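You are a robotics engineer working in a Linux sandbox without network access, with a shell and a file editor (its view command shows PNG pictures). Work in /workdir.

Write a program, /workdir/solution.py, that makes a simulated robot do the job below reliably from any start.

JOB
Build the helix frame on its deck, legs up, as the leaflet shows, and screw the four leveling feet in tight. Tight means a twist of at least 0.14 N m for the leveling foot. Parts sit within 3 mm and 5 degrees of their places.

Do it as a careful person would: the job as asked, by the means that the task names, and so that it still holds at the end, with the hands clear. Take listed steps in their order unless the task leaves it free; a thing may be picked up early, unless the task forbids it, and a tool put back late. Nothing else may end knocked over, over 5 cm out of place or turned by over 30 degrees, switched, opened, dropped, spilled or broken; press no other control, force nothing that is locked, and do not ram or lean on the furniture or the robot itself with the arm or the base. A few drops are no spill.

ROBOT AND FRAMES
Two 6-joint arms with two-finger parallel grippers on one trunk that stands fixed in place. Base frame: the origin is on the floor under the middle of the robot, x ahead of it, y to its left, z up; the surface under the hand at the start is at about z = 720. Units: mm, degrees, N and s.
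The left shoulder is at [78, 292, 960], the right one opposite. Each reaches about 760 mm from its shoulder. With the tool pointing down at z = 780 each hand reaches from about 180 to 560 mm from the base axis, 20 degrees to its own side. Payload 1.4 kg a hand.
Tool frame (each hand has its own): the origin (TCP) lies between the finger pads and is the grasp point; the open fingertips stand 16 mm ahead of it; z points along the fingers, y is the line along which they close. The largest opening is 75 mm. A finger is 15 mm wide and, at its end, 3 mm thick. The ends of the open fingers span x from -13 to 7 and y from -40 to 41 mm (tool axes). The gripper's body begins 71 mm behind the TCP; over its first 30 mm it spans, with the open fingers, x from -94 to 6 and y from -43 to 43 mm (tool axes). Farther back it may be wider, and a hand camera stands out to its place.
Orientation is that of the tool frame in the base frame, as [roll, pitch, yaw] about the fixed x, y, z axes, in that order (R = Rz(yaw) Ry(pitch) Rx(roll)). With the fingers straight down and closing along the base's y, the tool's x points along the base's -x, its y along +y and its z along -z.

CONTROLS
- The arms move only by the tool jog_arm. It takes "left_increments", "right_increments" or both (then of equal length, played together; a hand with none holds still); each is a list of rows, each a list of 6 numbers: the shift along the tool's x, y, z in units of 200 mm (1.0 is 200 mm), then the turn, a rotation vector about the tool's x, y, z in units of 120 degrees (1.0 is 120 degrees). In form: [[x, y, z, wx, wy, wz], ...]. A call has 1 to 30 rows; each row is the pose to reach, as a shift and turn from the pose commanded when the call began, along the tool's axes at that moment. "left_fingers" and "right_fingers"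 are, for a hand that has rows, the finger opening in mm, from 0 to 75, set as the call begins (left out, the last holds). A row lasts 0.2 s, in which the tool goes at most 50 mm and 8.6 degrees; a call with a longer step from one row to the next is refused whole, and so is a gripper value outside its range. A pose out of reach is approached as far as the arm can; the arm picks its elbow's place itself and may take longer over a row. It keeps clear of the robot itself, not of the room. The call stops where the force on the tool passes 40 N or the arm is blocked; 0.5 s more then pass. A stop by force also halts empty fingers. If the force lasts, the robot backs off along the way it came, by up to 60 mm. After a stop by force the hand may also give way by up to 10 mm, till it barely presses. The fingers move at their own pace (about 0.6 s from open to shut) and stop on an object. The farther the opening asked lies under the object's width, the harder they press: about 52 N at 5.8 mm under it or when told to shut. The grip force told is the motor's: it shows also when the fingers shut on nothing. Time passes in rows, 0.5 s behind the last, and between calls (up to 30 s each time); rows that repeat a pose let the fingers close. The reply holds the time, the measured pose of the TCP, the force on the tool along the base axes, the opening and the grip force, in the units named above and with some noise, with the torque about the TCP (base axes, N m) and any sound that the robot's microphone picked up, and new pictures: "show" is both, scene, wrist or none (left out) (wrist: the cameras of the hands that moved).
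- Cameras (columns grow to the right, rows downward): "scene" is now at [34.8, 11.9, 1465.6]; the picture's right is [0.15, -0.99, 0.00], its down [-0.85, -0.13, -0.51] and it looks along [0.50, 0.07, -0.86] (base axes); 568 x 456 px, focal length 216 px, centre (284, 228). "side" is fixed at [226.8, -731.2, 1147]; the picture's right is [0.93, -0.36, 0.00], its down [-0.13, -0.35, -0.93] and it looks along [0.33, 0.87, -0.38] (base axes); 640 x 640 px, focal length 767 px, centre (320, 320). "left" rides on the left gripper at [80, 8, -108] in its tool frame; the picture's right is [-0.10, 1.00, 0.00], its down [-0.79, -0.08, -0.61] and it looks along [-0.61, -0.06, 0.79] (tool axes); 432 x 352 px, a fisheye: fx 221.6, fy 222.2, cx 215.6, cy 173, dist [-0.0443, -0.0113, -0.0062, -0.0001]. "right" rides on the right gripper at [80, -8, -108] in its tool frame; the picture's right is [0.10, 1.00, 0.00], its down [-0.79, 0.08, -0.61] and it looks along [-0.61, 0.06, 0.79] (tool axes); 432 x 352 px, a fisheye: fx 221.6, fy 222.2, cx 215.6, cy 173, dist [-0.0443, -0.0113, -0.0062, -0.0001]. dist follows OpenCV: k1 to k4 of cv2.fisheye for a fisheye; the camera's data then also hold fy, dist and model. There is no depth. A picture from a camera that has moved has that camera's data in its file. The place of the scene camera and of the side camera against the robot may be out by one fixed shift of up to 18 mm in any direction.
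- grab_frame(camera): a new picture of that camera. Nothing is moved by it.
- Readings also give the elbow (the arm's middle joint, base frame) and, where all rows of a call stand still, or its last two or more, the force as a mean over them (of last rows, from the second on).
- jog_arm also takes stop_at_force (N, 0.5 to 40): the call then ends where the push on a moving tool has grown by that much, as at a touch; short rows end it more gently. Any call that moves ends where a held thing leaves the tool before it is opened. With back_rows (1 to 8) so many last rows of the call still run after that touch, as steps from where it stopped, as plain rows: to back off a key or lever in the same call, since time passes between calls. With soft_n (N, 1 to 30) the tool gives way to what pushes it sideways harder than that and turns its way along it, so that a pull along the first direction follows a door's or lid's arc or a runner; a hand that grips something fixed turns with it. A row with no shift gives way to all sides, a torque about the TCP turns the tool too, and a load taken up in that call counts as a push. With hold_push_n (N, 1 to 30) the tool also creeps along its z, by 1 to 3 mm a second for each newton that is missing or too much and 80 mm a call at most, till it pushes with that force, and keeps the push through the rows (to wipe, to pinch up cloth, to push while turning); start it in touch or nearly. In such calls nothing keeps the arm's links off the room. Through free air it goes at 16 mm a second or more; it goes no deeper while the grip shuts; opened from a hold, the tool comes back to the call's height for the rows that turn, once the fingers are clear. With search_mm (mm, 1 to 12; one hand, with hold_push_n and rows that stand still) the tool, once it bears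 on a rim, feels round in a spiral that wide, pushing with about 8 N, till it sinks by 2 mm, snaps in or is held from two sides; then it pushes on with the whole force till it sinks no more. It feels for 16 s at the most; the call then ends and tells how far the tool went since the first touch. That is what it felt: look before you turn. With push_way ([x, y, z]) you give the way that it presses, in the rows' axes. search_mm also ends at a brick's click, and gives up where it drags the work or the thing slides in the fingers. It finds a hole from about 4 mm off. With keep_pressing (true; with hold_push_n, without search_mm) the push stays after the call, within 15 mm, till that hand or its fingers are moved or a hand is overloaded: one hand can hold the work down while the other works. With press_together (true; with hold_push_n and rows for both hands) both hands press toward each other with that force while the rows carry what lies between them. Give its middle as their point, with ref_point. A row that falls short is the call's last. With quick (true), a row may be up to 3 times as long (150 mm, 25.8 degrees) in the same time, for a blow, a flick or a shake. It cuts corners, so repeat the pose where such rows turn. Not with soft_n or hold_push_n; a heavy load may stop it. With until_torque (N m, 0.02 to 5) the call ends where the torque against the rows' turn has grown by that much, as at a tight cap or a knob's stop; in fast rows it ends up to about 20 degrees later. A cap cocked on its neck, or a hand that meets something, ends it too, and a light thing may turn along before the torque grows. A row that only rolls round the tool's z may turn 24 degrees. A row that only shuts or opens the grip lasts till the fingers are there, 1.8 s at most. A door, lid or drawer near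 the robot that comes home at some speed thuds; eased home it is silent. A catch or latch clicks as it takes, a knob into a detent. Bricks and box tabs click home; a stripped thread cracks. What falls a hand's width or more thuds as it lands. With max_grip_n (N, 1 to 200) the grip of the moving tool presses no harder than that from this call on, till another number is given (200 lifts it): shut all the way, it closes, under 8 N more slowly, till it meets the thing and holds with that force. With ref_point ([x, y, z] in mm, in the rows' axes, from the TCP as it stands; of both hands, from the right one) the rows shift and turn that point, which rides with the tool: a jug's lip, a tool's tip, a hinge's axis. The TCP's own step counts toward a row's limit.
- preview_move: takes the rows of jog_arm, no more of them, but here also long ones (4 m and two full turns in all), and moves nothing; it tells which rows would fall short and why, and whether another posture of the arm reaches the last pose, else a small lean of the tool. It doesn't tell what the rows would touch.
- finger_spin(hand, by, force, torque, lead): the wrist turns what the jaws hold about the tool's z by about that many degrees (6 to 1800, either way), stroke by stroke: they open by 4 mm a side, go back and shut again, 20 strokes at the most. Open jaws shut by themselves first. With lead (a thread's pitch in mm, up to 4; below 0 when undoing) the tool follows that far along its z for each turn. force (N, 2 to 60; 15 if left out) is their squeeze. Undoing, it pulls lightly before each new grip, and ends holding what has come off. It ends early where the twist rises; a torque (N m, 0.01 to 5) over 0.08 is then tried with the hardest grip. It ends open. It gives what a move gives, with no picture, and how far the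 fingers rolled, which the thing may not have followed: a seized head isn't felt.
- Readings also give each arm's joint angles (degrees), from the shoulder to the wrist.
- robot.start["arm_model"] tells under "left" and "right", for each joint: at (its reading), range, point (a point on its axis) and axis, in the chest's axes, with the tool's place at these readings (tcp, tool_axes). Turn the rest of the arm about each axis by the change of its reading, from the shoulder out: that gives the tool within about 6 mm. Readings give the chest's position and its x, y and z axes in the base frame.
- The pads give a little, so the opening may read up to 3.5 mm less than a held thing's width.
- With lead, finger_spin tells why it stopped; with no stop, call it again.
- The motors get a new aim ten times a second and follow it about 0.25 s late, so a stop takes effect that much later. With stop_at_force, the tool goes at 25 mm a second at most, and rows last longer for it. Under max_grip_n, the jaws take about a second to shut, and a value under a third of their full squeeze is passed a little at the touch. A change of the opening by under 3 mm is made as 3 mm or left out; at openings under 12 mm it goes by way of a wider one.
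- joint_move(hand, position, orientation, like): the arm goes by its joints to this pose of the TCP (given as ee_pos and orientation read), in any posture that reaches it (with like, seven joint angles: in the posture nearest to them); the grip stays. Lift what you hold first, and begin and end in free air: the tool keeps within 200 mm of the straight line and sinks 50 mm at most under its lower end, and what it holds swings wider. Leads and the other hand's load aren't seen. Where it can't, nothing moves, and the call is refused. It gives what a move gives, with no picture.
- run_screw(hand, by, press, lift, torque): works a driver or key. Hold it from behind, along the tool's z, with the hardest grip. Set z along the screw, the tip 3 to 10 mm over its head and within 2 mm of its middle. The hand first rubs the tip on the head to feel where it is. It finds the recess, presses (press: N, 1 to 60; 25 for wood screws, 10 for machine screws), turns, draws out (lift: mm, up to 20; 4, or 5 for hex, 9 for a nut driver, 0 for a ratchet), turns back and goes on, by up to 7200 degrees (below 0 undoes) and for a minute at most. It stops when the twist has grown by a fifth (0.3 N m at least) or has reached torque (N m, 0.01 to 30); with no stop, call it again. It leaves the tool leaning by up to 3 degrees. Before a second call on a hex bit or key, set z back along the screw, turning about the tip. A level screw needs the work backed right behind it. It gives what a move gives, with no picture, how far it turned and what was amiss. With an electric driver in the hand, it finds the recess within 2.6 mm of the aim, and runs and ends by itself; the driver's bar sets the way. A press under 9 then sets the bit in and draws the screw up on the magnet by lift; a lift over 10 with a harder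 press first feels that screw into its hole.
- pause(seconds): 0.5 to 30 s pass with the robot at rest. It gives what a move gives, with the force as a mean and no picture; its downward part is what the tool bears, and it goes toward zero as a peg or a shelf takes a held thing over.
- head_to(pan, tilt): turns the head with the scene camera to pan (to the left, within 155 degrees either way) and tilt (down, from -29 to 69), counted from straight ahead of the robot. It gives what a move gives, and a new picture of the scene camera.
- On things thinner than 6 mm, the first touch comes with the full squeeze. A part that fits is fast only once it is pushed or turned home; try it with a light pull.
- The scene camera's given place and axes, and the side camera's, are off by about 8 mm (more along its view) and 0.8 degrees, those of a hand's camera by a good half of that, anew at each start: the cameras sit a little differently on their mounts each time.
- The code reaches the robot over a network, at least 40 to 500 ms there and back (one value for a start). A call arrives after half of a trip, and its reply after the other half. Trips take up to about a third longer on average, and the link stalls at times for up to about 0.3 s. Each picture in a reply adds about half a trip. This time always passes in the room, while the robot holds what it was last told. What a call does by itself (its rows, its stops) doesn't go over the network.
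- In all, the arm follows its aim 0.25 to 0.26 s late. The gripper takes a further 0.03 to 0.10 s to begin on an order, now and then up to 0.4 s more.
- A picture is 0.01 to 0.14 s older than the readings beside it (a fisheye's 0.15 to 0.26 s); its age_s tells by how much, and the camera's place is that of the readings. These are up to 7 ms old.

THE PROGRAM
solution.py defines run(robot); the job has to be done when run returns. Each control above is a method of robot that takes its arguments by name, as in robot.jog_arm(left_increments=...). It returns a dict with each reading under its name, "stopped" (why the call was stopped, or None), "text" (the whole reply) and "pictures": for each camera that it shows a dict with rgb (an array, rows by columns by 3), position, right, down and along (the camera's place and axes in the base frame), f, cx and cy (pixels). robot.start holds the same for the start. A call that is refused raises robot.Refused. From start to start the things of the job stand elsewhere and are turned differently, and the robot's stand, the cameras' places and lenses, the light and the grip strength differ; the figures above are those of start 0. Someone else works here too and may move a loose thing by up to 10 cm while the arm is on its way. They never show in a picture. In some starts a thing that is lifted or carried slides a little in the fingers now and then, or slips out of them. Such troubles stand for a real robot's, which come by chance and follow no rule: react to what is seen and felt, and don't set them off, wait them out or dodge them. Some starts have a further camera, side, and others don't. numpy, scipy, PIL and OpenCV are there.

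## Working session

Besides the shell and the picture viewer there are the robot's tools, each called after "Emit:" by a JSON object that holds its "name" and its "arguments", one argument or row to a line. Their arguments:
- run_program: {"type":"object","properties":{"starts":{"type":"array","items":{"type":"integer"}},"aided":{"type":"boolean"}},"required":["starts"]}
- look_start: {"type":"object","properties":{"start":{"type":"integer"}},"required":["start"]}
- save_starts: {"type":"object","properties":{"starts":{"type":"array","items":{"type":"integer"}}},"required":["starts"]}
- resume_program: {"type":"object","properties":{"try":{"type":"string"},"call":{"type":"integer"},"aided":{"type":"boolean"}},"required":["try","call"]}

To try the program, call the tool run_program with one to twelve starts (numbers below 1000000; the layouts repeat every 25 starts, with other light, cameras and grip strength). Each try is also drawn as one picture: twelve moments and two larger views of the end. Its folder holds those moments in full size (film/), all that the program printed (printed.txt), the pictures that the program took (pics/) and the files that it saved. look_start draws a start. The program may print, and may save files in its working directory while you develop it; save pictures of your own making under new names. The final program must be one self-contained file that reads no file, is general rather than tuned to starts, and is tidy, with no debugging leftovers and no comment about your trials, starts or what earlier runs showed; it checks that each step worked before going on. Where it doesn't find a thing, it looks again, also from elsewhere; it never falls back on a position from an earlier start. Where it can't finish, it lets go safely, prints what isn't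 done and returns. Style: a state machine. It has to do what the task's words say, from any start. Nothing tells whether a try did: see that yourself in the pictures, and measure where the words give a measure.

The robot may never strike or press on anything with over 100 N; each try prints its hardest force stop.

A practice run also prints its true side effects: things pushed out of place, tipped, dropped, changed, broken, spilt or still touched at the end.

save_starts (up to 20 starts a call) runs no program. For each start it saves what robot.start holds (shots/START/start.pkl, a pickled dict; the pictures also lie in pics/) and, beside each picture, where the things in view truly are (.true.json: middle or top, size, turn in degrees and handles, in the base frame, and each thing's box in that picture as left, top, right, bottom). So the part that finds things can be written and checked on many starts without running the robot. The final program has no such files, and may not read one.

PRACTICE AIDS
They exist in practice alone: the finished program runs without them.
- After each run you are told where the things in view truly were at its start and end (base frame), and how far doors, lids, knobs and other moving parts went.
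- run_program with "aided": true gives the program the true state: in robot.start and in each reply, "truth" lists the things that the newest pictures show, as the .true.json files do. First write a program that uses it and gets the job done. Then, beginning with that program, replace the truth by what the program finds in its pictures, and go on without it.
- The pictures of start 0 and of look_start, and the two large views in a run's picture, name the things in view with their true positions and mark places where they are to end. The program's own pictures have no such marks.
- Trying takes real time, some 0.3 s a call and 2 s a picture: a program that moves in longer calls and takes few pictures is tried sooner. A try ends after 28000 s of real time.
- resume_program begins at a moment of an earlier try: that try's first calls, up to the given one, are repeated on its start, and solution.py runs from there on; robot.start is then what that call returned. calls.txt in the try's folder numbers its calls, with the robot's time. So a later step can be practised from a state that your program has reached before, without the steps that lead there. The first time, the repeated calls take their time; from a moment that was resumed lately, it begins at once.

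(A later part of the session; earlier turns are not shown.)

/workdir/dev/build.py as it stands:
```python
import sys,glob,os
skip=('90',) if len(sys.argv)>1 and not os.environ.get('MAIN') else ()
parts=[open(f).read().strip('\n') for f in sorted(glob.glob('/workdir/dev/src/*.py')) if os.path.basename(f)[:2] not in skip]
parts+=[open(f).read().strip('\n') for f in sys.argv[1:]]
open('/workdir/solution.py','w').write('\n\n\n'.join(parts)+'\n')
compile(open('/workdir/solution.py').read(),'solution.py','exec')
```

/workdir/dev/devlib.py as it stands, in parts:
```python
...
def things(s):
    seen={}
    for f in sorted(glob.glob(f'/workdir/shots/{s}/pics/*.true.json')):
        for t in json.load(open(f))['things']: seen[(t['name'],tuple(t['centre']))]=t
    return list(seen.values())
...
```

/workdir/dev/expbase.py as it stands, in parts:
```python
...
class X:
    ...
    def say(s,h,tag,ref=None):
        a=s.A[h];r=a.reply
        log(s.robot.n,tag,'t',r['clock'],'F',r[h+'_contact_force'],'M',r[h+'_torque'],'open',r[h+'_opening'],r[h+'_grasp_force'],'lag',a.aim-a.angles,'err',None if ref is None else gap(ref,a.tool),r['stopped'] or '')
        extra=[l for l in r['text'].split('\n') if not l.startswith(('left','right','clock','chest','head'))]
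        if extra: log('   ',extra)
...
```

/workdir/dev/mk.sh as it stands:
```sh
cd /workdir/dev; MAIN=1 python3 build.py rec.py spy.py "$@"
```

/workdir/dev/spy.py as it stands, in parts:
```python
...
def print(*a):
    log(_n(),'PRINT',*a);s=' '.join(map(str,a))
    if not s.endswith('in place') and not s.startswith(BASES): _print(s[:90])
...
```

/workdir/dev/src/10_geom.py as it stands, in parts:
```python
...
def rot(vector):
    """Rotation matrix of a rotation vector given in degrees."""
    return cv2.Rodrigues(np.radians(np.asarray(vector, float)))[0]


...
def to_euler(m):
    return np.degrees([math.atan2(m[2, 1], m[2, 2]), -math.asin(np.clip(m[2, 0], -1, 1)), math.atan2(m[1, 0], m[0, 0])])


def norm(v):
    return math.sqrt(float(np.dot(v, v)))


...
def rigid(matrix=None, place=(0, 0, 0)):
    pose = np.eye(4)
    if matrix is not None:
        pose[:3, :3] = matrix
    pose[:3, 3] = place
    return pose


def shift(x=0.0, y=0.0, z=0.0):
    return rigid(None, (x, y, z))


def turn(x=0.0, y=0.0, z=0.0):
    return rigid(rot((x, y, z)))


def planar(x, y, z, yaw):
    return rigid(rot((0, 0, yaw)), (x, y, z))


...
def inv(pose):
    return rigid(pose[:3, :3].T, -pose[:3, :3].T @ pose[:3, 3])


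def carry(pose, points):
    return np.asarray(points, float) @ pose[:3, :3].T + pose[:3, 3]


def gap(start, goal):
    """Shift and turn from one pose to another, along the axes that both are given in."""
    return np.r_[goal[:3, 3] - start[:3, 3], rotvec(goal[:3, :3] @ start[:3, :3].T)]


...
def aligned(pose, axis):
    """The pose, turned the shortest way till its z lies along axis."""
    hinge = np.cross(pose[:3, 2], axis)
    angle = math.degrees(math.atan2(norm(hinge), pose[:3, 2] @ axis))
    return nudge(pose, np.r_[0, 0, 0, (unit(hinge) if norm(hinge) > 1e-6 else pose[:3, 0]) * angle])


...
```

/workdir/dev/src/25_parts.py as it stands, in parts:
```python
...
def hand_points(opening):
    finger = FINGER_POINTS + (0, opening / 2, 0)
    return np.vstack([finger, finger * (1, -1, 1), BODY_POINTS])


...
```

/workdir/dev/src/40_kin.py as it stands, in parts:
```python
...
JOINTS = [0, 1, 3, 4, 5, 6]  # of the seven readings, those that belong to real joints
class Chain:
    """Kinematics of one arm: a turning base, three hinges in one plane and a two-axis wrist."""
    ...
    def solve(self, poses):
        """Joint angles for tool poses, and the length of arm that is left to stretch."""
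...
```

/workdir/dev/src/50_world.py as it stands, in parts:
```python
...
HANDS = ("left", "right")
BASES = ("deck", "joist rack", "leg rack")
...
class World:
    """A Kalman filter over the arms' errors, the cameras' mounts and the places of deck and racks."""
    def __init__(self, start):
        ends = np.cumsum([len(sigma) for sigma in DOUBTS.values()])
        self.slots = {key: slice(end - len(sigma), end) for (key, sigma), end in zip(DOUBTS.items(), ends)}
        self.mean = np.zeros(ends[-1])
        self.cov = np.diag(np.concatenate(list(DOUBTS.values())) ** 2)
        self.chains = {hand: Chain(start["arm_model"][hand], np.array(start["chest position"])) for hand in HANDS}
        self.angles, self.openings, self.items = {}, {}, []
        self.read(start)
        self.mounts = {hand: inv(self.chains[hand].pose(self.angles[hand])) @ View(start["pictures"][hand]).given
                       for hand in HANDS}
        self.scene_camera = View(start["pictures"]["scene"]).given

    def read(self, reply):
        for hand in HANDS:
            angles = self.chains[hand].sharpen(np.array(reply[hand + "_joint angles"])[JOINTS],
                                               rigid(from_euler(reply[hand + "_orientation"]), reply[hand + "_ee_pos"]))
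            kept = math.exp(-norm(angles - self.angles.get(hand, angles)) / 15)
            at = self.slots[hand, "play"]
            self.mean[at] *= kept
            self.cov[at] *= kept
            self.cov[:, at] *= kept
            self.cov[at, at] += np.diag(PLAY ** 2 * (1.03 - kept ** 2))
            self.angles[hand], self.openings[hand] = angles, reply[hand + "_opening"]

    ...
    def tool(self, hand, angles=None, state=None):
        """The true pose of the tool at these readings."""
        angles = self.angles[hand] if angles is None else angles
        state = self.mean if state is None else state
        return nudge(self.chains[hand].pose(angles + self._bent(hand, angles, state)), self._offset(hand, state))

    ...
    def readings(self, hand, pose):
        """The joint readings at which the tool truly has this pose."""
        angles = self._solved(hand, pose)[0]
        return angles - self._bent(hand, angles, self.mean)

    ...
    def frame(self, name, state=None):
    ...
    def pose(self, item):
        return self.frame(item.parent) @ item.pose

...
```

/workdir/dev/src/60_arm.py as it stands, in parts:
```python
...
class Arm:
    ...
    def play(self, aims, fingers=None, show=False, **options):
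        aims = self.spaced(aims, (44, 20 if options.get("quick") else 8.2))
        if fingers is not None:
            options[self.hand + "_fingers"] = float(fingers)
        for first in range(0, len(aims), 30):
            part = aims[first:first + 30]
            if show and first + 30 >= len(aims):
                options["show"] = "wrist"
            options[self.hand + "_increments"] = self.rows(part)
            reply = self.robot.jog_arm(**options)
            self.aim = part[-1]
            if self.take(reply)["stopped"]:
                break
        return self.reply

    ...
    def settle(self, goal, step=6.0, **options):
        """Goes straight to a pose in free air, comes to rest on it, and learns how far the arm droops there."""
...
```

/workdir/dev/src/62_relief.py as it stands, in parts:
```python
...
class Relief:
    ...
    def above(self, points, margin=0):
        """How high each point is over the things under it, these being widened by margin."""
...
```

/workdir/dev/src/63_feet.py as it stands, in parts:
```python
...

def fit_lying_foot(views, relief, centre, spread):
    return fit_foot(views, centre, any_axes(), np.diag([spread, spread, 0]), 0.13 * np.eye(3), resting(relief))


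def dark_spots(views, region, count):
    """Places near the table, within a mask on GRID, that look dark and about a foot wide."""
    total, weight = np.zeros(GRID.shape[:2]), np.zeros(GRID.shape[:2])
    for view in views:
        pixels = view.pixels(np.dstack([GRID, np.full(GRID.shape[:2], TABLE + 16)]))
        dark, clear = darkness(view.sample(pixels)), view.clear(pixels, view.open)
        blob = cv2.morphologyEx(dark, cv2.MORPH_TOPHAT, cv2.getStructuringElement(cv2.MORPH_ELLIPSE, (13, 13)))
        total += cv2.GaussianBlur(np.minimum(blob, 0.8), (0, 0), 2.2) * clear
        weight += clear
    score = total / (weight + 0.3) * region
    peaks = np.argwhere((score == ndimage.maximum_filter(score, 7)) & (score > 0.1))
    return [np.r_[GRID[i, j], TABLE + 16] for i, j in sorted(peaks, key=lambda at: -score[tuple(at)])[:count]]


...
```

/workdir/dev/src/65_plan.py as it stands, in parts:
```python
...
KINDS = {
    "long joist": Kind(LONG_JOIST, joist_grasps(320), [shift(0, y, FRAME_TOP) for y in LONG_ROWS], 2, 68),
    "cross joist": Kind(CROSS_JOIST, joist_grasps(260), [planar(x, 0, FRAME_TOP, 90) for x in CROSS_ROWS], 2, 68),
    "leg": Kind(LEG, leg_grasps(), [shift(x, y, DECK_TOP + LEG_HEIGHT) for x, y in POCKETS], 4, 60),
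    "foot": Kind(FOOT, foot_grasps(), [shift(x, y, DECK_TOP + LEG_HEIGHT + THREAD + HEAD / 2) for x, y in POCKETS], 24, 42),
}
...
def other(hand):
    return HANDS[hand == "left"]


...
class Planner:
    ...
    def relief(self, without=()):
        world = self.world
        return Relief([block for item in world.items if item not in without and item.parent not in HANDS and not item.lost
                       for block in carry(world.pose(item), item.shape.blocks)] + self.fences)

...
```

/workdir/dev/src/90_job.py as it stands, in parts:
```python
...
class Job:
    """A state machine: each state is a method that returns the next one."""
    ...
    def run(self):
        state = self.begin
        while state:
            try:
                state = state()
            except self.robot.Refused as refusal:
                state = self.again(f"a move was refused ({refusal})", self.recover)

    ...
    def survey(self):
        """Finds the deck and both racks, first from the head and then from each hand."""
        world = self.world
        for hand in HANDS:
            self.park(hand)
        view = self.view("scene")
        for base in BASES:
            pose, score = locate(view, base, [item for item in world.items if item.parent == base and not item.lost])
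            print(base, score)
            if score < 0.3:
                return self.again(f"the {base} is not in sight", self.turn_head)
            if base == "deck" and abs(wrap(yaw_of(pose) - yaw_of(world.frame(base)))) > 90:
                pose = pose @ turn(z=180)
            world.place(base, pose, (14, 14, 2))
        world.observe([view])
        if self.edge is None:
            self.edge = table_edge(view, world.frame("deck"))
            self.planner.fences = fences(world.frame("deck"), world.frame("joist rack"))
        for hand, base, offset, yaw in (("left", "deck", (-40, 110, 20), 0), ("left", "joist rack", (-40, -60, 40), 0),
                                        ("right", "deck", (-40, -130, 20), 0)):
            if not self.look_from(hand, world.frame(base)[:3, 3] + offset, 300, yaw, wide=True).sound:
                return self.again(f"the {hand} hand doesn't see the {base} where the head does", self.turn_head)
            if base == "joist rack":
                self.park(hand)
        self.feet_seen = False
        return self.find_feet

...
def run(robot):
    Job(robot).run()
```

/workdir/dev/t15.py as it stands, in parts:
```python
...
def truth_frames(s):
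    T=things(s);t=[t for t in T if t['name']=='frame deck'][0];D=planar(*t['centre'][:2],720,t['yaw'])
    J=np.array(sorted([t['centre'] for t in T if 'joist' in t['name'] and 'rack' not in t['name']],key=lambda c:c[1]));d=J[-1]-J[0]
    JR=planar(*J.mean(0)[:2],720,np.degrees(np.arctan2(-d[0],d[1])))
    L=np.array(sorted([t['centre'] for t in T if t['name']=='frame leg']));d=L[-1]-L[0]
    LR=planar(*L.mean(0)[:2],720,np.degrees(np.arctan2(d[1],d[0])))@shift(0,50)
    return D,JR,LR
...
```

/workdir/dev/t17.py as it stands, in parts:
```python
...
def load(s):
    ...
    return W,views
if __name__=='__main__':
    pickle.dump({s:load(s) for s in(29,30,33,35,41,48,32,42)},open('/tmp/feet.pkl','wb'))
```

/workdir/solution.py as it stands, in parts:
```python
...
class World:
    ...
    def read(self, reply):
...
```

```bash
cd /workdir/dev; cat rec.py spy.py devlib.py replay.py
```

```text
import pickle as _pk, time as _tm
class Recorder:
    """dev only: logs every call and reply"""
    def __init__(self, robot):
        self._r=robot; self.start=robot.start; self.Refused=robot.Refused; self.f=open('rec.pkl','wb'); self.n=0
        _pk.dump(('start',{},self.slim(robot.start)),self.f); self.f.flush()
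    def slim(self,r):
        r=dict(r)
        if r.get('pictures'):
            r['pictures']={c:dict(p,rgb=cv2.imencode('.png',np.ascontiguousarray(p['rgb']))[1]) for c,p in r['pictures'].items()}
        return r
    def __getattr__(self,name):
        def call(**k):
            r=getattr(self._r,name)(**k); self.n+=1
            _pk.dump((name,k,self.slim(r)),self.f); self.f.flush(); return r
        return call
_LOG=open('log.txt','a') if not globals().get('OFFLINE') else None
def log(*a):
    np.set_printoptions(precision=2,suppress=True,linewidth=200)
    print(*a,file=_LOG,flush=True)
# dev only: logging wrappers
import sys as _sys, traceback as _tb
_J=[None]
def _n(): return getattr(_J[0].robot,'n',0)
def _f(a): return '['+' '.join(f'{v:.1f}' for v in np.ravel(a))+']'
_NAMES={'long joist':'long joist','cross joist':'cross joist','leg':'frame leg','foot':'leveling foot'}
_MID={'long joist':-23.5,'cross joist':-20,'leg':-50,'foot':-6}
_TR={}
def _truth(part):
    """error of the estimate against the truth, relative to the deck"""
    tr=_TR.get('last');dk=_TR.get('deck')
    if not tr or not dk or part.kind not in _NAMES: return ''
    W=_J[0].world;D=planar(*dk['centre'][:2],720,dk['yaw']);E=W.frame('deck')
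    if abs(wrap(yaw_of(D)-yaw_of(E)))>90: D=D@turn(z=180)
    P=D@inv(E)@W.pose(part);c=carry(P,(0,0,_MID[part.kind]))
    ts=[t for t in tr if t['name']==_NAMES[part.kind]]
    if not ts: return 'T none'
    t=min(ts,key=lambda t:norm(c-t['centre']))
    return f"T est-true {_f(c-t['centre'])} z{t['centre'][2]:.0f} tilt {t['tilt']}/{np.degrees(np.arccos(np.clip(P[2,2],-1,1))):.0f}"
class Recorder2(Recorder):
    def __getattr__(self,name):
        c=Recorder.__getattr__(self,name)
        def call(**k):
            r=c(**k)
            if r.get('truth') and r.get('pictures'):
                _TR['last']=r['truth']
                for t in r['truth']:
                    if t['name']=='frame deck': _TR['deck']=t
            if 'clock' in r: _TR['clock']=r['clock']
            extra=[l for l in r.get('text','').split('\n') if l and not l.startswith(('left','right','clock','chest','head'))]
            if name!='grab_frame' and (extra or r.get('stopped')): log(self.n,'  !',name,r.get('stopped'),str(extra)[:300])
            return r
        return call
def _wrap_state(name):
    o=getattr(Job,name)
    def f(self):
        r=self.route;log(_n(),f"== {name} t={_TR.get('clock',0):.0f}",'' if r is None or name in('choose','survey') else f'{r.part.kind} {r.hand} seat {r.seat} stop {r.stop} passed {r.passed} score {r.score:.1f} grasp {_f(KINDS[r.part.kind].grasps[r.grasp][:3,2:].T)}' if name=='take' else '')
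        return o(self)
    f.__name__=name;setattr(Job,name,f)
for _s in STATES_LOGGED if 'STATES_LOGGED' in globals() else 'survey turn_head find_feet draw_deck choose take hand_over bring seat let_go screw dropped recover give_up finish search set_down inspect'.split():
    if hasattr(Job,_s): _wrap_state(_s)
_oo=World.observe
def _observe(self,views,free=None,wide=False):
    h=views[0].camera;b=inv(self.frame('deck'))@self.frame(h+' camera');old={i:i.pose for i in free or {}}
    f=_oo(self,views,free,wide)
    log(_n(),'look',h[0],'+'*(len(views)-1),'ok' if f.sound else 'UNSOUND','%.2f/%d'%f.support(view=0),'inn',_f(gap(b,inv(self.frame('deck'))@self.frame(h+' camera'))),
        *[f'| {i.kind} {f.share[i]:.2f}/{f.amount[i]:.0f} d{_f(gap(np.eye(4),inv(old[i])@i.pose))} {_truth(i)}' for i in free or {}])
    return f
World.observe=_observe
_om=Job.move_foot
def _move_foot(self,foot,pose):
    b=self.world.pose(foot);_om(self,foot,pose);log(_n(),'  foot moved',_f(gap(b,self.world.pose(foot))),_truth(foot))
Job.move_foot=_move_foot
_of=fit_foot
def fit_foot(*a):
    p,s=_of(*a);log('    fit_foot',len(a[0]),'%.2f'%s,'' if p is None else _f(p[:3,2:].T));return p,s
_omi=Job.misfit;_LM=[None]
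def _misfit(self,part,seat):
    m=_omi(self,part,seat)
    if _LM[0]!=(_n(),_f(m)):
        _LM[0]=(_n(),_f(m));log(_n(),'  misfit',_f(m),'F',_f(self.arms[part.parent].reply[part.parent+'_contact_force']) if part.parent in HANDS else '')
    return m
Job.misfit=_misfit
_oc=Job.clasp
def _clasp(self,hand,part,grasp):
    e=gap(self.world.pose(part)@KINDS[part.kind].grasps[grasp],self.arms[hand].tool);ok=_oc(self,hand,part,grasp);log(_n(),'  clasp',ok,self.arms[hand].opening,'err',_f(e));return ok
Job.clasp=_clasp
_ot=Arm.torque;_LT=[None]
def _torque(self,point):
    t=_ot(self,point)
    if _LT[0]!=_n(): _LT[0]=_n();log(_n(),'  torque %.2f'%t,'lag6 %.1f'%(self.aim-self.angles)[5],'F',_f(self.reply[self.hand+'_contact_force']),self.opening)
    return t
Arm.torque=_torque
_ost=Planner.stroke
def _stroke(self,foot):
    r=_ost(self,foot);log('  stroke',r[0],r[1],r[2][0],r[2][-1]);return r
Planner.stroke=_stroke
_op=Planner.pull
def _pull(self,edge):
    r=_op(self,edge);log('  pull',edge,_f(self.world.frame('deck')[:2,3]),'%.1f'%yaw_of(self.world.frame('deck')),_f(r));return r
Planner.pull=_pull
_print=print
def print(*a):
    log(_n(),'PRINT',*a);s=' '.join(map(str,a))
    if not s.endswith('in place') and not s.startswith(BASES): _print(s[:90])
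_oi=Job.__init__
def _init(self,robot): _J[0]=self;_oi(self,robot)
Job.__init__=_init
def run(robot):
    try: Job(Recorder2(robot) if not globals().get('OFFLINE') else robot).run()
    except Exception as e:
        if globals().get('OFFLINE'): raise
        log(_tb.format_exc());_print('CRASH',repr(e)[:150])
import glob, json, pickle, os, sys
def source(skip=()):
    return '\n\n'.join(open(f).read() for f in sorted(glob.glob('/workdir/dev/src/*.py')) if os.path.basename(f)[:2] not in skip)
for _f in sorted(glob.glob('/workdir/dev/src/*.py')):
    exec(compile(open(_f).read(),_f,'exec'))
np.set_printoptions(precision=2,suppress=True,linewidth=170)
def loadpic(base):
    p=json.load(open(base+'.json')); p['rgb']=cv2.imread(base+'.png')[:,:,::-1].copy(); return p
def things(s):
    seen={}
    for f in sorted(glob.glob(f'/workdir/shots/{s}/pics/*.true.json')):
        for t in json.load(open(f))['things']: seen[(t['name'],tuple(t['centre']))]=t
    return list(seen.values())
def overlay(fit,v=0,sc=2):
    view=fit.views[v]
    im=cv2.resize(view.rgb[:,:,::-1],None,fx=sc,fy=sc,interpolation=cv2.INTER_CUBIC).copy()
    scene=fit.layout(fit.x)
    for k,t in fit.traces:
        if k!=v: continue
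        uv=view.project(carry(scene[v][t.index][1],t.points))
        for p,g in zip(uv,t.good):
            c=np.rint((p+0.5)*sc-0.5).astype(int)
            cv2.circle(im,(int(c[0]),int(c[1])),1,(0,200,0) if g else (255,0,255),-1)
    return im
def sheet(ims,cols,path='/tmp/a.png'):
    h=max(i.shape[0] for i in ims);w=max(i.shape[1] for i in ims)
    out=np.zeros((h*(-(-len(ims)//cols)),w*cols,3),np.uint8)
    for k,i in enumerate(ims): out[k//cols*h:k//cols*h+i.shape[0],k%cols*w:k%cols*w+i.shape[1]]=i
    cv2.imwrite(path,out)
def records(run):
    import glob
    d=run if os.path.isdir(str(run)) else glob.glob(f'/workdir/runs/{run}*')[0]
    out=[];f=open(d+'/rec.pkl','rb')
    while True:
        try: n,k,r=pickle.load(f)
        except Exception: break
        for p in (r.get('pictures') or {}).values(): p['rgb']=cv2.imdecode(p['rgb'],1)
        out.append((n,k,r))
    return out
"""python3 replay.py RUN files... : run the experiment offline on recorded replies. exposes FITS {call: fit}"""
from devlib import *
import devlib,builtins
class Done(Exception): pass
class Fake:
    class Refused(Exception): pass
    def __init__(s,R): s.R=R;s.start=R[0][2];s.n=0
    def __getattr__(s,name):
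        def call(**k):
            s.n+=1
            if s.n>=len(s.R) or s.R[s.n][0]!=name: raise Done(f'{s.n} {name}')
            return s.R[s.n][2]
        return call
def replay(run,files,upto=None,quiet=True):
    R=records(run)[:upto];g=devlib.__dict__;g['OFFLINE']=True
    for f in files: exec(compile(open(f).read(),f,'exec'),g)
    g['Recorder']=lambda r:r
    g['log']=(lambda *a:None) if quiet else print
    robot=Fake(R);fits={};orig=World.observe
    def observe(self,*a,**k):
        f=orig(self,*a,**k);fits.setdefault(robot.n,[]).append(f);f.frozen=f.layout(f.x);f.layout=lambda x,z=f.frozen:z;g['WORLD']=self;return f
    World.observe=observe
    try: g['run'](robot)
    except Done as e: print('replay ended',e)
    World.observe=orig
    return R,fits
```

```bash
cd /workdir/dev; sh mk.sh; python3 -c "
import ast,sys
ast.parse(open('/workdir/solution.py').read())"; python3 -m pyflakes ../solution.py 2>&1 | head
```

```text
python3.13: No module named pyflakes
```

Emit:
{"name": "run_program", "arguments": {
  "starts": [0,6,11,18],
  "aided": true
}}

```text
start 0: the program crashed; ended at 3 s after 2 calls; force stops 0; side effects: none; picture: runs/012_start0/film.png
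truly, at the start (base frame, mm): frame deck middle [503.0, 50.0, 740.0], turned -87.0 degrees; long joist middle [515.0, 355.0, 751.0], turned -5.0 degrees; cross joist middle [526.0, 481.0, 755.0], turned -5.0 degrees; long joist middle [512.0, 313.0, 751.0], turned -5.0 degrees; cross joist middle [522.0, 439.0, 755.0], turned -5.0 degrees; long joist middle [508.0, 272.0, 751.0], turned -5.0 degrees; cross joist middle [519.0, 397.0, 755.0], turned -5.0 degrees; frame leg middle [367.0, -299.0, 776.0], turned -92.0 degrees; frame leg middle [437.0, -302.0, 776.0], turned -92.0 degrees; frame leg middle [507.0, -305.0, 776.0], turned -92.0 degrees; frame leg middle [577.0, -308.0, 776.0], turned -92.0 degrees; leveling foot middle [383.0, -170.0, 739.0], turned 91.0 degrees; leveling foot middle [355.0, -238.0, 739.0], turned 121.0 degrees; leveling foot middle [571.0, -160.0, 739.0], turned -150.0 degrees; leveling foot middle [518.0, -258.0, 739.0], turned -131.0 degrees; leg rack middle [474.0, -254.0, 731.0], turned -92.0 degrees
truly, at the end (base frame, mm): frame deck middle [503.0, 50.0, 740.0], turned -87.0 degrees; long joist middle [515.0, 355.0, 751.0], turned -5.0 degrees; cross joist middle [526.0, 481.0, 755.0], turned -5.0 degrees; long joist middle [512.0, 313.0, 751.0], turned -5.0 degrees; cross joist middle [522.0, 439.0, 755.0], turned -5.0 degrees; long joist middle [508.0, 272.0, 751.0], turned -5.0 degrees; cross joist middle [519.0, 397.0, 755.0], turned -5.0 degrees; frame leg middle [367.0, -299.0, 776.0], turned -92.0 degrees; frame leg middle [437.0, -302.0, 776.0], turned -92.0 degrees; frame leg middle [507.0, -305.0, 776.0], turned -92.0 degrees; frame leg middle [577.0, -308.0, 776.0], turned -92.0 degrees; leveling foot middle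 [383.0, -170.0, 739.0], turned 91.0 degrees; leveling foot middle [355.0, -238.0, 739.0], turned 121.0 degrees; leveling foot middle [571.0, -160.0, 739.0], turned -150.0 degrees; leveling foot middle [518.0, -258.0, 739.0], turned -131.0 degrees; leg rack middle [474.0, -254.0, 731.0], turned -92.0 degrees
Traceback (most recent call last):
  File "solution.py", line 2125, in run
    try: Job(Recorder2(robot) if not globals().get('OFFLINE') else robot).run()
         ~~~~~~~~~~~~~~~~~~~~~~~~~~~~~~~~~~~~~~~~~~~~~~~~~~~~~~~~~~~~~~~~~~~~^^
  File "solution.py", line 1560, in run
    state = state()
  File "solution.py", line 2072, in f
    r=self.route;log(_n(),f"== {name} t={_TR.get('clock',0):.0f}",'' if r is None or name in('choose','survey') else f'{r.part.kind} {r.hand} seat {r.seat} stop {r.stop} passed {r.passed} score {r.score:.1f} grasp {_f(KINDS[r.part.kind].grasps[r.grasp][:3,2:].T)}' if name=='take' else '')
                 ~~~^^^^^^^^^^^^^^^^^^^^^^^^^^^^^^^^^^^^^^^^^^^^^^^^^^^^^^^^^^^^^^^^^^^^^^^^^^^^^^^^^^^^^^^^^^^^^^^^^^^^^^^^^^^^^^^^^^^^^^^^^^^^^^^^^^^^^^^^^^^^^^^^^^^^^^^^^^^^^^^^^^^^^^^^^^^^^^^^^^^^^^^^^^^^^^^^^^^^^^^^^^^^^^^^^^^^^^^^^^^^^^^^^^^^^^^^^^^^^^^^^^^^^^^^^^^^^^^^^^^^^^^^^^^^^
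  File "solution.py", line 2033, in log
    print(*a,file=_LOG,flush=True)
    ~~~~~^^^^^^^^^^^^^^^^^^^^^^^^^
TypeError: print() got an unexpected keyword argument 'file'

During handling of the above exception, another exception occurred:

Traceback (most recent call last):
  File "solution.py", line 2128, in run
    log(_tb.format_exc());_print('CRASH',repr(e)[:150])
    ~~~^^^^^^^^^^^^^^^^^^
  File "solution.py", line 2033, in log
    print(*a,file=_LOG,flush=True)
    ~~~~~^^^^^^^^^^^^^^^^^^^^^^^^^
TypeError: print() got an unexpected keyword argument 'file'

start 6: the program crashed; ended at 3 s after 2 calls; force stops 0; side effects: none; picture: runs/012_start6/film.png
truly, at the start (base frame, mm): frame deck middle [447.0, 3.0, 740.0], turned -91.0 degrees; long joist middle [433.0, 293.0, 751.0], turned 1.0 degrees; cross joist middle [431.0, 419.0, 755.0], turned 1.0 degrees; long joist middle [434.0, 251.0, 751.0], turned 1.0 degrees; cross joist middle [432.0, 377.0, 755.0], turned 1.0 degrees; long joist middle [435.0, 209.0, 751.0], turned 1.0 degrees; cross joist middle [433.0, 335.0, 755.0], turned 1.0 degrees; frame leg middle [311.0, -347.0, 776.0], turned -91.0 degrees; frame leg middle [381.0, -348.0, 776.0], turned -91.0 degrees; frame leg middle [451.0, -350.0, 776.0], turned -91.0 degrees; frame leg middle [521.0, -352.0, 776.0], turned -91.0 degrees; leveling foot middle [331.0, -297.0, 739.0], turned -134.0 degrees; leveling foot middle [324.0, -202.0, 739.0], turned 55.0 degrees; leveling foot middle [538.0, -193.0, 733.0], turned -175.0 degrees; leveling foot middle [485.0, -208.0, 739.0], turned 142.0 degrees; leg rack middle [418.0, -299.0, 731.0], turned -91.0 degrees
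truly, at the end (base frame, mm): frame deck middle [447.0, 3.0, 740.0], turned -91.0 degrees; long joist middle [433.0, 293.0, 751.0], turned 1.0 degrees; cross joist middle [431.0, 419.0, 755.0], turned 1.0 degrees; long joist middle [434.0, 251.0, 751.0], turned 1.0 degrees; cross joist middle [432.0, 377.0, 755.0], turned 1.0 degrees; long joist middle [435.0, 209.0, 751.0], turned 1.0 degrees; cross joist middle [433.0, 335.0, 755.0], turned 1.0 degrees; frame leg middle [311.0, -347.0, 776.0], turned -91.0 degrees; frame leg middle [381.0, -348.0, 776.0], turned -91.0 degrees; frame leg middle [451.0, -350.0, 776.0], turned -91.0 degrees; frame leg middle [521.0, -352.0, 776.0], turned -91.0 degrees; leveling foot middle [331.0, -297.0, 739.0], turned -134.0 degrees; leveling foot middle [324.0, -202.0, 739.0], turned 55.0 degrees; leveling foot middle [538.0, -193.0, 733.0], turned -175.0 degrees; leveling foot middle [485.0, -208.0, 739.0], turned 142.0 degrees; leg rack middle [418.0, -299.0, 731.0], turned -91.0 degrees
Traceback (most recent call last):
  File "solution.py", line 2125, in run
    try: Job(Recorder2(robot) if not globals().get('OFFLINE') else robot).run()
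         ~~~~~~~~~~~~~~~~~~~~~~~~~~~~~~~~~~~~~~~~~~~~~~~~~~~~~~~~~~~~~~~~~~~~^^
  File "solution.py", line 1560, in run
    state = state()
  File "solution.py", line 2072, in f
    r=self.route;log(_n(),f"== {name} t={_TR.get('clock',0):.0f}",'' if r is None or name in('choose','survey') else f'{r.part.kind} {r.hand} seat {r.seat} stop {r.stop} passed {r.passed} score {r.score:.1f} grasp {_f(KINDS[r.part.kind].grasps[r.grasp][:3,2:].T)}' if name=='take' else '')
                 ~~~^^^^^^^^^^^^^^^^^^^^^^^^^^^^^^^^^^^^^^^^^^^^^^^^^^^^^^^^^^^^^^^^^^^^^^^^^^^^^^^^^^^^^^^^^^^^^^^^^^^^^^^^^^^^^^^^^^^^^^^^^^^^^^^^^^^^^^^^^^^^^^^^^^^^^^^^^^^^^^^^^^^^^^^^^^^^^^^^^^^^^^^^^^^^^^^^^^^^^^^^^^^^^^^^^^^^^^^^^^^^^^^^^^^^^^^^^^^^^^^^^^^^^^^^^^^^^^^^^^^^^^^^^^^^^
  File "solution.py", line 2033, in log
    print(*a,file=_LOG,flush=True)
    ~~~~~^^^^^^^^^^^^^^^^^^^^^^^^^
TypeError: print() got an unexpected keyword argument 'file'

During handling of the above exception, another exception occurred:

Traceback (most recent call last):
  File "solution.py", line 2128, in run
    log(_tb.format_exc());_print('CRASH',repr(e)[:150])
    ~~~^^^^^^^^^^^^^^^^^^
  File "solution.py", line 2033, in log
    print(*a,file=_LOG,flush=True)
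    ~~~~~^^^^^^^^^^^^^^^^^^^^^^^^^
TypeError: print() got an unexpected keyword argument 'file'

start 11: the program crashed; ended at 2 s after 2 calls; force stops 0; side effects: none; picture: runs/012_start11/film.png
truly, at the start (base frame, mm): frame deck middle [472.0, -101.0, 740.0], turned -89.0 degrees; long joist middle [470.0, 198.0, 751.0], turned -1.0 degrees; cross joist middle [473.0, 324.0, 755.0], turned -1.0 degrees; long joist middle [470.0, 156.0, 751.0], turned -1.0 degrees; cross joist middle [472.0, 282.0, 755.0], turned -1.0 degrees; long joist middle [469.0, 114.0, 751.0], turned -1.0 degrees; cross joist middle [471.0, 240.0, 755.0], turned -1.0 degrees; frame leg middle [298.0, -476.0, 776.0], turned -80.0 degrees; frame leg middle [367.0, -465.0, 776.0], turned -80.0 degrees; frame leg middle [436.0, -453.0, 776.0], turned -80.0 degrees; frame leg middle [505.0, -441.0, 776.0], turned -80.0 degrees; leveling foot middle [341.0, -397.0, 739.0], turned -88.0 degrees; leveling foot middle [402.0, -328.0, 739.0], turned 158.0 degrees; leveling foot middle [330.0, -314.0, 733.0], turned 178.0 degrees; leveling foot middle [476.0, -399.0, 739.0], turned 79.0 degrees; leg rack middle [393.0, -409.0, 731.0], turned -80.0 degrees
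truly, at the end (base frame, mm): frame deck middle [472.0, -101.0, 740.0], turned -89.0 degrees; long joist middle [470.0, 198.0, 751.0], turned -1.0 degrees; cross joist middle [473.0, 324.0, 755.0], turned -1.0 degrees; long joist middle [470.0, 156.0, 751.0], turned -1.0 degrees; cross joist middle [472.0, 282.0, 755.0], turned -1.0 degrees; long joist middle [469.0, 114.0, 751.0], turned -1.0 degrees; cross joist middle [471.0, 240.0, 755.0], turned -1.0 degrees; frame leg middle [298.0, -476.0, 776.0], turned -80.0 degrees; frame leg middle [367.0, -465.0, 776.0], turned -80.0 degrees; frame leg middle [436.0, -453.0, 776.0], turned -80.0 degrees; frame leg middle [505.0, -441.0, 776.0], turned -80.0 degrees; leveling foot middle [341.0, -397.0, 739.0], turned -88.0 degrees; leveling foot middle [402.0, -328.0, 739.0], turned 158.0 degrees; leveling foot middle [330.0, -314.0, 733.0], turned 178.0 degrees; leveling foot middle [476.0, -399.0, 739.0], turned 79.0 degrees; leg rack middle [393.0, -409.0, 731.0], turned -80.0 degrees
Traceback (most recent call last):
  File "solution.py", line 2125, in run
    try: Job(Recorder2(robot) if not globals().get('OFFLINE') else robot).run()
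         ~~~~~~~~~~~~~~~~~~~~~~~~~~~~~~~~~~~~~~~~~~~~~~~~~~~~~~~~~~~~~~~~~~~~^^
  File "solution.py", line 1560, in run
    state = state()
  File "solution.py", line 2072, in f
    r=self.route;log(_n(),f"== {name} t={_TR.get('clock',0):.0f}",'' if r is None or name in('choose','survey') else f'{r.part.kind} {r.hand} seat {r.seat} stop {r.stop} passed {r.passed} score {r.score:.1f} grasp {_f(KINDS[r.part.kind].grasps[r.grasp][:3,2:].T)}' if name=='take' else '')
                 ~~~^^^^^^^^^^^^^^^^^^^^^^^^^^^^^^^^^^^^^^^^^^^^^^^^^^^^^^^^^^^^^^^^^^^^^^^^^^^^^^^^^^^^^^^^^^^^^^^^^^^^^^^^^^^^^^^^^^^^^^^^^^^^^^^^^^^^^^^^^^^^^^^^^^^^^^^^^^^^^^^^^^^^^^^^^^^^^^^^^^^^^^^^^^^^^^^^^^^^^^^^^^^^^^^^^^^^^^^^^^^^^^^^^^^^^^^^^^^^^^^^^^^^^^^^^^^^^^^^^^^^^^^^^^^^^
  File "solution.py", line 2033, in log
    print(*a,file=_LOG,flush=True)
    ~~~~~^^^^^^^^^^^^^^^^^^^^^^^^^
TypeError: print() got an unexpected keyword argument 'file'

During handling of the above exception, another exception occurred:

Traceback (most recent call last):
  File "solution.py", line 2128, in run
    log(_tb.format_exc());_print('CRASH',repr(e)[:150])
    ~~~^^^^^^^^^^^^^^^^^^
  File "solution.py", line 2033, in log
    print(*a,file=_LOG,flush=True)
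    ~~~~~^^^^^^^^^^^^^^^^^^^^^^^^^
TypeError: print() got an unexpected keyword argument 'file'

start 18: the program crashed; ended at 2 s after 2 calls; force stops 0; side effects: none; picture: runs/012_start18/film.png
truly, at the start (base frame, mm): frame deck middle [390.0, 50.0, 740.0], turned -90.0 degrees; long joist middle [371.0, 359.0, 751.0], turned -5.0 degrees; cross joist middle [382.0, 485.0, 755.0], turned -5.0 degrees; long joist middle [368.0, 318.0, 751.0], turned -5.0 degrees; cross joist middle [378.0, 443.0, 755.0], turned -5.0 degrees; long joist middle [364.0, 276.0, 751.0], turned -5.0 degrees; cross joist middle [375.0, 401.0, 755.0], turned -5.0 degrees; frame leg middle [279.0, -315.0, 776.0], turned -87.0 degrees; frame leg middle [349.0, -312.0, 776.0], turned -87.0 degrees; frame leg middle [419.0, -308.0, 776.0], turned -87.0 degrees; frame leg middle [488.0, -305.0, 776.0], turned -87.0 degrees; leveling foot middle [275.0, -245.0, 739.0], turned -72.0 degrees; leveling foot middle [408.0, -155.0, 733.0], turned 29.0 degrees; leveling foot middle [363.0, -265.0, 739.0], turned -28.0 degrees; leveling foot middle [479.0, -178.0, 739.0], turned 138.0 degrees; joist rack middle [373.0, 380.0, 734.0], turned -95.0 degrees
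truly, at the end (base frame, mm): frame deck middle [390.0, 50.0, 740.0], turned -90.0 degrees; long joist middle [371.0, 359.0, 751.0], turned -5.0 degrees; cross joist middle [382.0, 485.0, 755.0], turned -5.0 degrees; long joist middle [368.0, 318.0, 751.0], turned -5.0 degrees; cross joist middle [378.0, 443.0, 755.0], turned -5.0 degrees; long joist middle [364.0, 276.0, 751.0], turned -5.0 degrees; cross joist middle [375.0, 401.0, 755.0], turned -5.0 degrees; frame leg middle [279.0, -315.0, 776.0], turned -87.0 degrees; frame leg middle [349.0, -312.0, 776.0], turned -87.0 degrees; frame leg middle [419.0, -308.0, 776.0], turned -87.0 degrees; frame leg middle [488.0, -305.0, 776.0], turned -87.0 degrees; leveling foot middle [275.0, -245.0, 739.0], turned -72.0 degrees; leveling foot middle [408.0, -155.0, 733.0], turned 29.0 degrees; leveling foot middle [363.0, -265.0, 739.0], turned -28.0 degrees; leveling foot middle [479.0, -178.0, 739.0], turned 138.0 degrees; joist rack middle [373.0, 380.0, 734.0], turned -95.0 degrees
Traceback (most recent call last):
  File "solution.py", line 2125, in run
    try: Job(Recorder2(robot) if not globals().get('OFFLINE') else robot).run()
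         ~~~~~~~~~~~~~~~~~~~~~~~~~~~~~~~~~~~~~~~~~~~~~~~~~~~~~~~~~~~~~~~~~~~~^^
  File "solution.py", line 1560, in run
    state = state()
  File "solution.py", line 2072, in f
    r=self.route;log(_n(),f"== {name} t={_TR.get('clock',0):.0f}",'' if r is None or name in('choose','survey') else f'{r.part.kind} {r.hand} seat {r.seat} stop {r.stop} passed {r.passed} score {r.score:.1f} grasp {_f(KINDS[r.part.kind].grasps[r.grasp][:3,2:].T)}' if name=='take' else '')
                 ~~~^^^^^^^^^^^^^^^^^^^^^^^^^^^^^^^^^^^^^^^^^^^^^^^^^^^^^^^^^^^^^^^^^^^^^^^^^^^^^^^^^^^^^^^^^^^^^^^^^^^^^^^^^^^^^^^^^^^^^^^^^^^^^^^^^^^^^^^^^^^^^^^^^^^^^^^^^^^^^^^^^^^^^^^^^^^^^^^^^^^^^^^^^^^^^^^^^^^^^^^^^^^^^^^^^^^^^^^^^^^^^^^^^^^^^^^^^^^^^^^^^^^^^^^^^^^^^^^^^^^^^^^^^^^^^
  File "solution.py", line 2033, in log
    print(*a,file=_LOG,flush=True)
    ~~~~~^^^^^^^^^^^^^^^^^^^^^^^^^
TypeError: print() got an unexpected keyword argument 'file'

During handling of the above exception, another exception occurred:

Traceback (most recent call last):
  File "solution.py", line 2128, in run
    log(_tb.format_exc());_print('CRASH',repr(e)[:150])
    ~~~^^^^^^^^^^^^^^^^^^
  File "solution.py", line 2033, in log
    print(*a,file=_LOG,flush=True)
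    ~~~~~^^^^^^^^^^^^^^^^^^^^^^^^^
TypeError: print() got an unexpected keyword argument 'file'
```

```bash
cd /workdir/dev; cat > mock.py <<'E'
"""kinematic mock: perfect arms and perfect sight; checks row limits and collisions.  python3 mock.py LAYOUTS"""
from devlib import *
import devlib,time,types,traceback,t15
G=devlib.__dict__
class Mock:
    class Refused(Exception): pass
    def __init__(s,n):
        s.start=pickle.load(open(f'/workdir/shots/{n}/start.pkl','rb'));s.layout=n
        s.ch={h:Chain(s.start['arm_model'][h],np.array(s.start['chest position'])) for h in HANDS}
        s.q={h:np.array(s.start[h+'_joint angles'])[JOINTS] for h in HANDS};s.op={h:75. for h in HANDS}
        s.t=0;s.n=0;s.turned=0;s.tq=0;s.state='';s.hits={};s.pics=0
    def reply(s,show=None):
        r={'stopped':None,'text':'','clock':s.t,'pictures':{}};s.n+=1;s.t+=.8
        for h in HANDS:
            P=s.ch[h].pose(s.q[h]);r.update({h+'_ee_pos':P[:3,3],h+'_orientation':to_euler(P[:3,:3]),h+'_joint angles':np.insert(s.q[h],2,0),h+'_opening':s.op[h],h+'_torque':[0,0,s.tq],h+'_contact_force':np.zeros(3),h+'_grasp_force':0})
        return r
    def check(s,h,qs):
        W=s.job.world
        if not s.job.planner.fences: return
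        part=s.job.route.part if s.job.route else None
        R=s.job.planner.relief([part])
        for q in qs:
            T=W.tool(h,q);pts=carry(T,hand_points(s.op[h]));a=R.above(pts,-2).min()
            if a<-1 and s.state!='draw_deck': s.hits[s.state+' hand']=min(s.hits.get(s.state+' hand',0),round(a))
            held=W.held(h)
            if held and s.caller=='travel':
                a=R.above(carry(T@held.pose,held.shape.skin),-2).min()
                if a<3: s.hits[s.state+' part']=min(s.hits.get(s.state+' part',9),round(a))
            o=other(h);d=cKDTree(carry(W.tool(o,s.q[o]),hand_points(s.op[o]))).query(pts)[0].min()
            if d<15 and s.caller=='travel': s.hits[s.state+' arms']=min(s.hits.get(s.state+' arms',99),round(d))
    def joint_move(s,hand,position,orientation,like):
        s.q[hand]=np.array(like)[JOINTS];s.t+=1;return s.reply()
    def grab_frame(s,camera): s.pics+=1;return s.reply()
    def head_to(s,**k): return s.reply()
    def pause(s,seconds): s.t+=seconds;return s.reply()
    def jog_arm(s,quick=False,show=None,**k):
        f=sys._getframe(2);s.caller=f.f_code.co_name;s.pics+=bool(show)
        for h in HANDS:
            rows=k.get(h+'_increments')
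            if rows is None: continue
            assert 1<=len(rows)<=30
            P0=s.ch[h].pose(s.q[h]);last=P0;qs=[]
            if h+'_fingers' in k:
                o=k[h+'_fingers'];assert 0<=o<=75,o
                if o==0:
                    part=s.job.route.part if s.job.route else None
                    if s.state=='draw_deck': o=9
                    else:
                        kind=KINDS[part.kind];T=inv(s.job.world.pose(part))@s.job.world.tool(h)
                        o=kind.widths[np.linalg.norm(kind.grasps-T,axis=(1,2)).argmin()]-1
                s.op[h]=o
            for r in rows:
                P=P0@rigid(rot(np.array(r[3:])*120),np.array(r[:3])*200);g=gap(last,P);m=3 if quick else 1
                assert norm(g[:3])<=50*m and norm(g[3:])<=8.6*m,g
                if s.state=='screw' and s.op[h]<35: s.turned-=g[5]
                last=P;q,sp=s.ch[h].solve(P);qs.append(q);s.t+=.2
                if sp<0 or (q<s.ch[h].limits[:,0]).any() or (q>s.ch[h].limits[:,1]).any(): s.hits[s.state+' limit']=s.hits.get(s.state+' limit',0)+1
            s.check(h,qs[::2]);s.q[h]=qs[-1]
            s.tq=.6 if s.state=='screw' and s.turned>1440 and s.op[h]<35 else 0
        return s.reply()
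def patch():
    def view(self,reply,camera): return types.SimpleNamespace(camera=camera)
    def observe(self,views,free=None,wide=False):
        return types.SimpleNamespace(sound=True,views=views,share=collections.defaultdict(lambda:1.),amount=collections.defaultdict(lambda:300.))
    World.view=view;World.observe=observe
    def locate(view,base,items,*a):
        W=M[0].job.world
        if M[0].n>20: return W.frame(base),1.
        return dict(zip(BASES,t15.truth_frames(M[0].layout)))[base],1.
    G['locate']=locate;G['table_edge']=lambda v,d:t15.EDGE[M[0].layout]
    def feet():
        return [planar(*t['centre'],t['yaw']*1.0)@turn(y=t['tilt'])@shift(z=6 if t['tilt']!=48 else 3) for t in things(M[0].layout) if 'foot' in t['name']]
    G['dark_spots']=lambda v,r,c:[p[:3,3] for p in feet()]
    G['fit_lying_foot']=lambda v,r,c,sp:(min(feet(),key=lambda p:norm(p[:3,3]-c)),1.)
    G['fit_foot']=lambda v,c,a,*r:(aligned(shift(*c),a),1.)
    for name in 'survey find_feet draw_deck choose take hand_over bring seat let_go screw finish set_down inspect'.split():
        if hasattr(Job,name):
            def wrapit(o,name):
                def f(self):
                    M[0].state=name;M[0].turned=0
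                    if name=='take': r=self.route;M[0].txt+=f" {r.part.kind[0] if r.part.kind!='leg' else 'g'}{r.hand[0].upper()}{'p' if r.passed else 'r' if r.stop!=r.seat else ''}{r.score:.0f}"
                    return o(self)
                return f
            setattr(Job,name,wrapit(getattr(Job,name),name))
M=[None]
if __name__=='__main__':
    patch()
    for n in map(int,sys.argv[1:]):
        m=M[0]=Mock(n);m.txt='';said=[];G['print']=lambda *a:said.append(' '.join(map(str,a)))
        t=time.process_time();m.job=Job(m)
        try: m.job.run()
        except Exception: said.append(traceback.format_exc()[-900:])
        sys.stdout.write(f"{n} t={m.t:.0f} calls={m.n} pics={m.pics} cpu={time.process_time()-t:.0f}{m.txt} {m.hits} {[x for x in said if not x.endswith('in place') and not x.startswith(BASES) and 'is built' not in x][:4]}\n");sys.stdout.flush()
E
python3 mock.py 0 11
```

```text
0 t=1226 calls=527 pics=275 cpu=15 lL16 lL16 lL16 cL15 cL15 cL15 gR13 gR14 gR16 gR16 fL13 fR14 fR16 fR16 {'seat hand': -11, 'let_go hand': -11, 'screw hand': -3} []
11 t=1320 calls=569 pics=305 cpu=20 lL15 lL16 lL16 cLp5 cL15 cL16 gR15 gR16 gR16 gR16 fR15 fR15 fR16 fR16 fR16 fR16 fR16 fR16 fR16 fR16 fR16 fR16 fR16 fR16 fR16 fR16 {'seat hand': -8, 'take hand': -22, 'let_go hand': -8, 'screw hand': -3} ['the fingers missed the foot', 'the fingers missed the foot', 'the fingers missed the foot', 'the fingers missed the foot']
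```

```bash
cd /workdir/dev; cat > t20.py <<'E'
from mock import *
patch()
m=M[0]=Mock(11);m.txt='';m.job=Job(m)
oc=Job.clasp
def clasp(self,hand,part,g):
    ok=oc(self,hand,part,g)
    if part.kind=='foot': sys.stdout.write(f"{ok} {self.arms[hand].opening} {KINDS['foot'].widths[g]} {self.world.pose(part)[:3,2:].T.round(1).tolist()} {self.arms[hand].tool[:3,2:].T.round(1).tolist()} {m.hits}\n")
    return ok
Job.clasp=clasp
G['print']=lambda *a:None
m.job.run()
E
python3 t20.py | head -8
```

```text
True 29.0 30.0 [[0.0, 0.0, 1.0], [400.5, -328.2, 745.0]] [[-0.0, -0.0, -1.0], [400.4, -327.5, 756.3]] {'seat hand': -1, 'take hand': -1}
True 29.0 30.0 [[0.0, 0.0, 1.0], [339.5, -397.1, 745.0]] [[-0.0, -0.0, -1.0], [339.6, -397.4, 757.3]] {'seat hand': -8, 'take hand': -1, 'let_go hand': -8, 'screw hand': -3}
True 29.0 30.0 [[0.0, -0.0, 1.0], [328.8, -313.6, 739.0]] [[-0.0, -0.0, -1.0], [328.7, -314.0, 751.2]] {'seat hand': -8, 'take hand': -1, 'let_go hand': -8, 'screw hand': -3}
```

```bash
cd /workdir/dev; cat >> t20.py <<'E'
j=m.job;r=j.route;a=j.arms[r.hand];g=j.world.pose(r.part)@KINDS['foot'].grasps[r.grasp]
import builtins
builtins.print(g,j.world.readings(r.hand,g),a.droop,a.chain.limits,j.world.pose(r.part))
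a.settle(g);builtins.print(gap(a.tool,g))
E
python3 t20.py | tail -18
```

```text
True 29.0 30.0 [[0.0, 0.0, 1.0], [400.5, -328.2, 745.0]] [[-0.0, -0.0, -1.0], [400.4, -327.5, 756.3]] {'seat hand': -1, 'take hand': -1}
True 29.0 30.0 [[0.0, 0.0, 1.0], [339.5, -397.1, 745.0]] [[-0.0, -0.0, -1.0], [339.6, -397.4, 757.3]] {'seat hand': -8, 'take hand': -1, 'let_go hand': -8, 'screw hand': -3}
True 29.0 30.0 [[0.0, -0.0, 1.0], [328.8, -313.6, 739.0]] [[-0.0, -0.0, -1.0], [328.7, -314.0, 751.2]] {'seat hand': -8, 'take hand': -1, 'let_go hand': -8, 'screw hand': -3}
[[   0.07   -1.     -0.    476.1 ]
 [  -1.     -0.07    0.   -400.5 ]
 [  -0.      0.     -1.    756.  ]
 [   0.      0.      0.      1.  ]] [  -7.8    45.57   92.48   40.89   90.   -101.8 ] [ 0.28  1.91 -0.5  -2.08  0.12 -0.35] [[-148.  173.]
 [ -88.  118.]
 [   2.  175.]
 [ -88.   88.]
 [   2.  178.]
 [-118.  118.]] [[   0.19   -0.98    0.    476.  ]
 [   0.98    0.19    0.   -399.  ]
 [   0.      0.      1.    745.  ]
 [   0.      0.      0.      1.  ]]
[ 4.05  0.41  8.49  0.25  0.31 -0.39]
```

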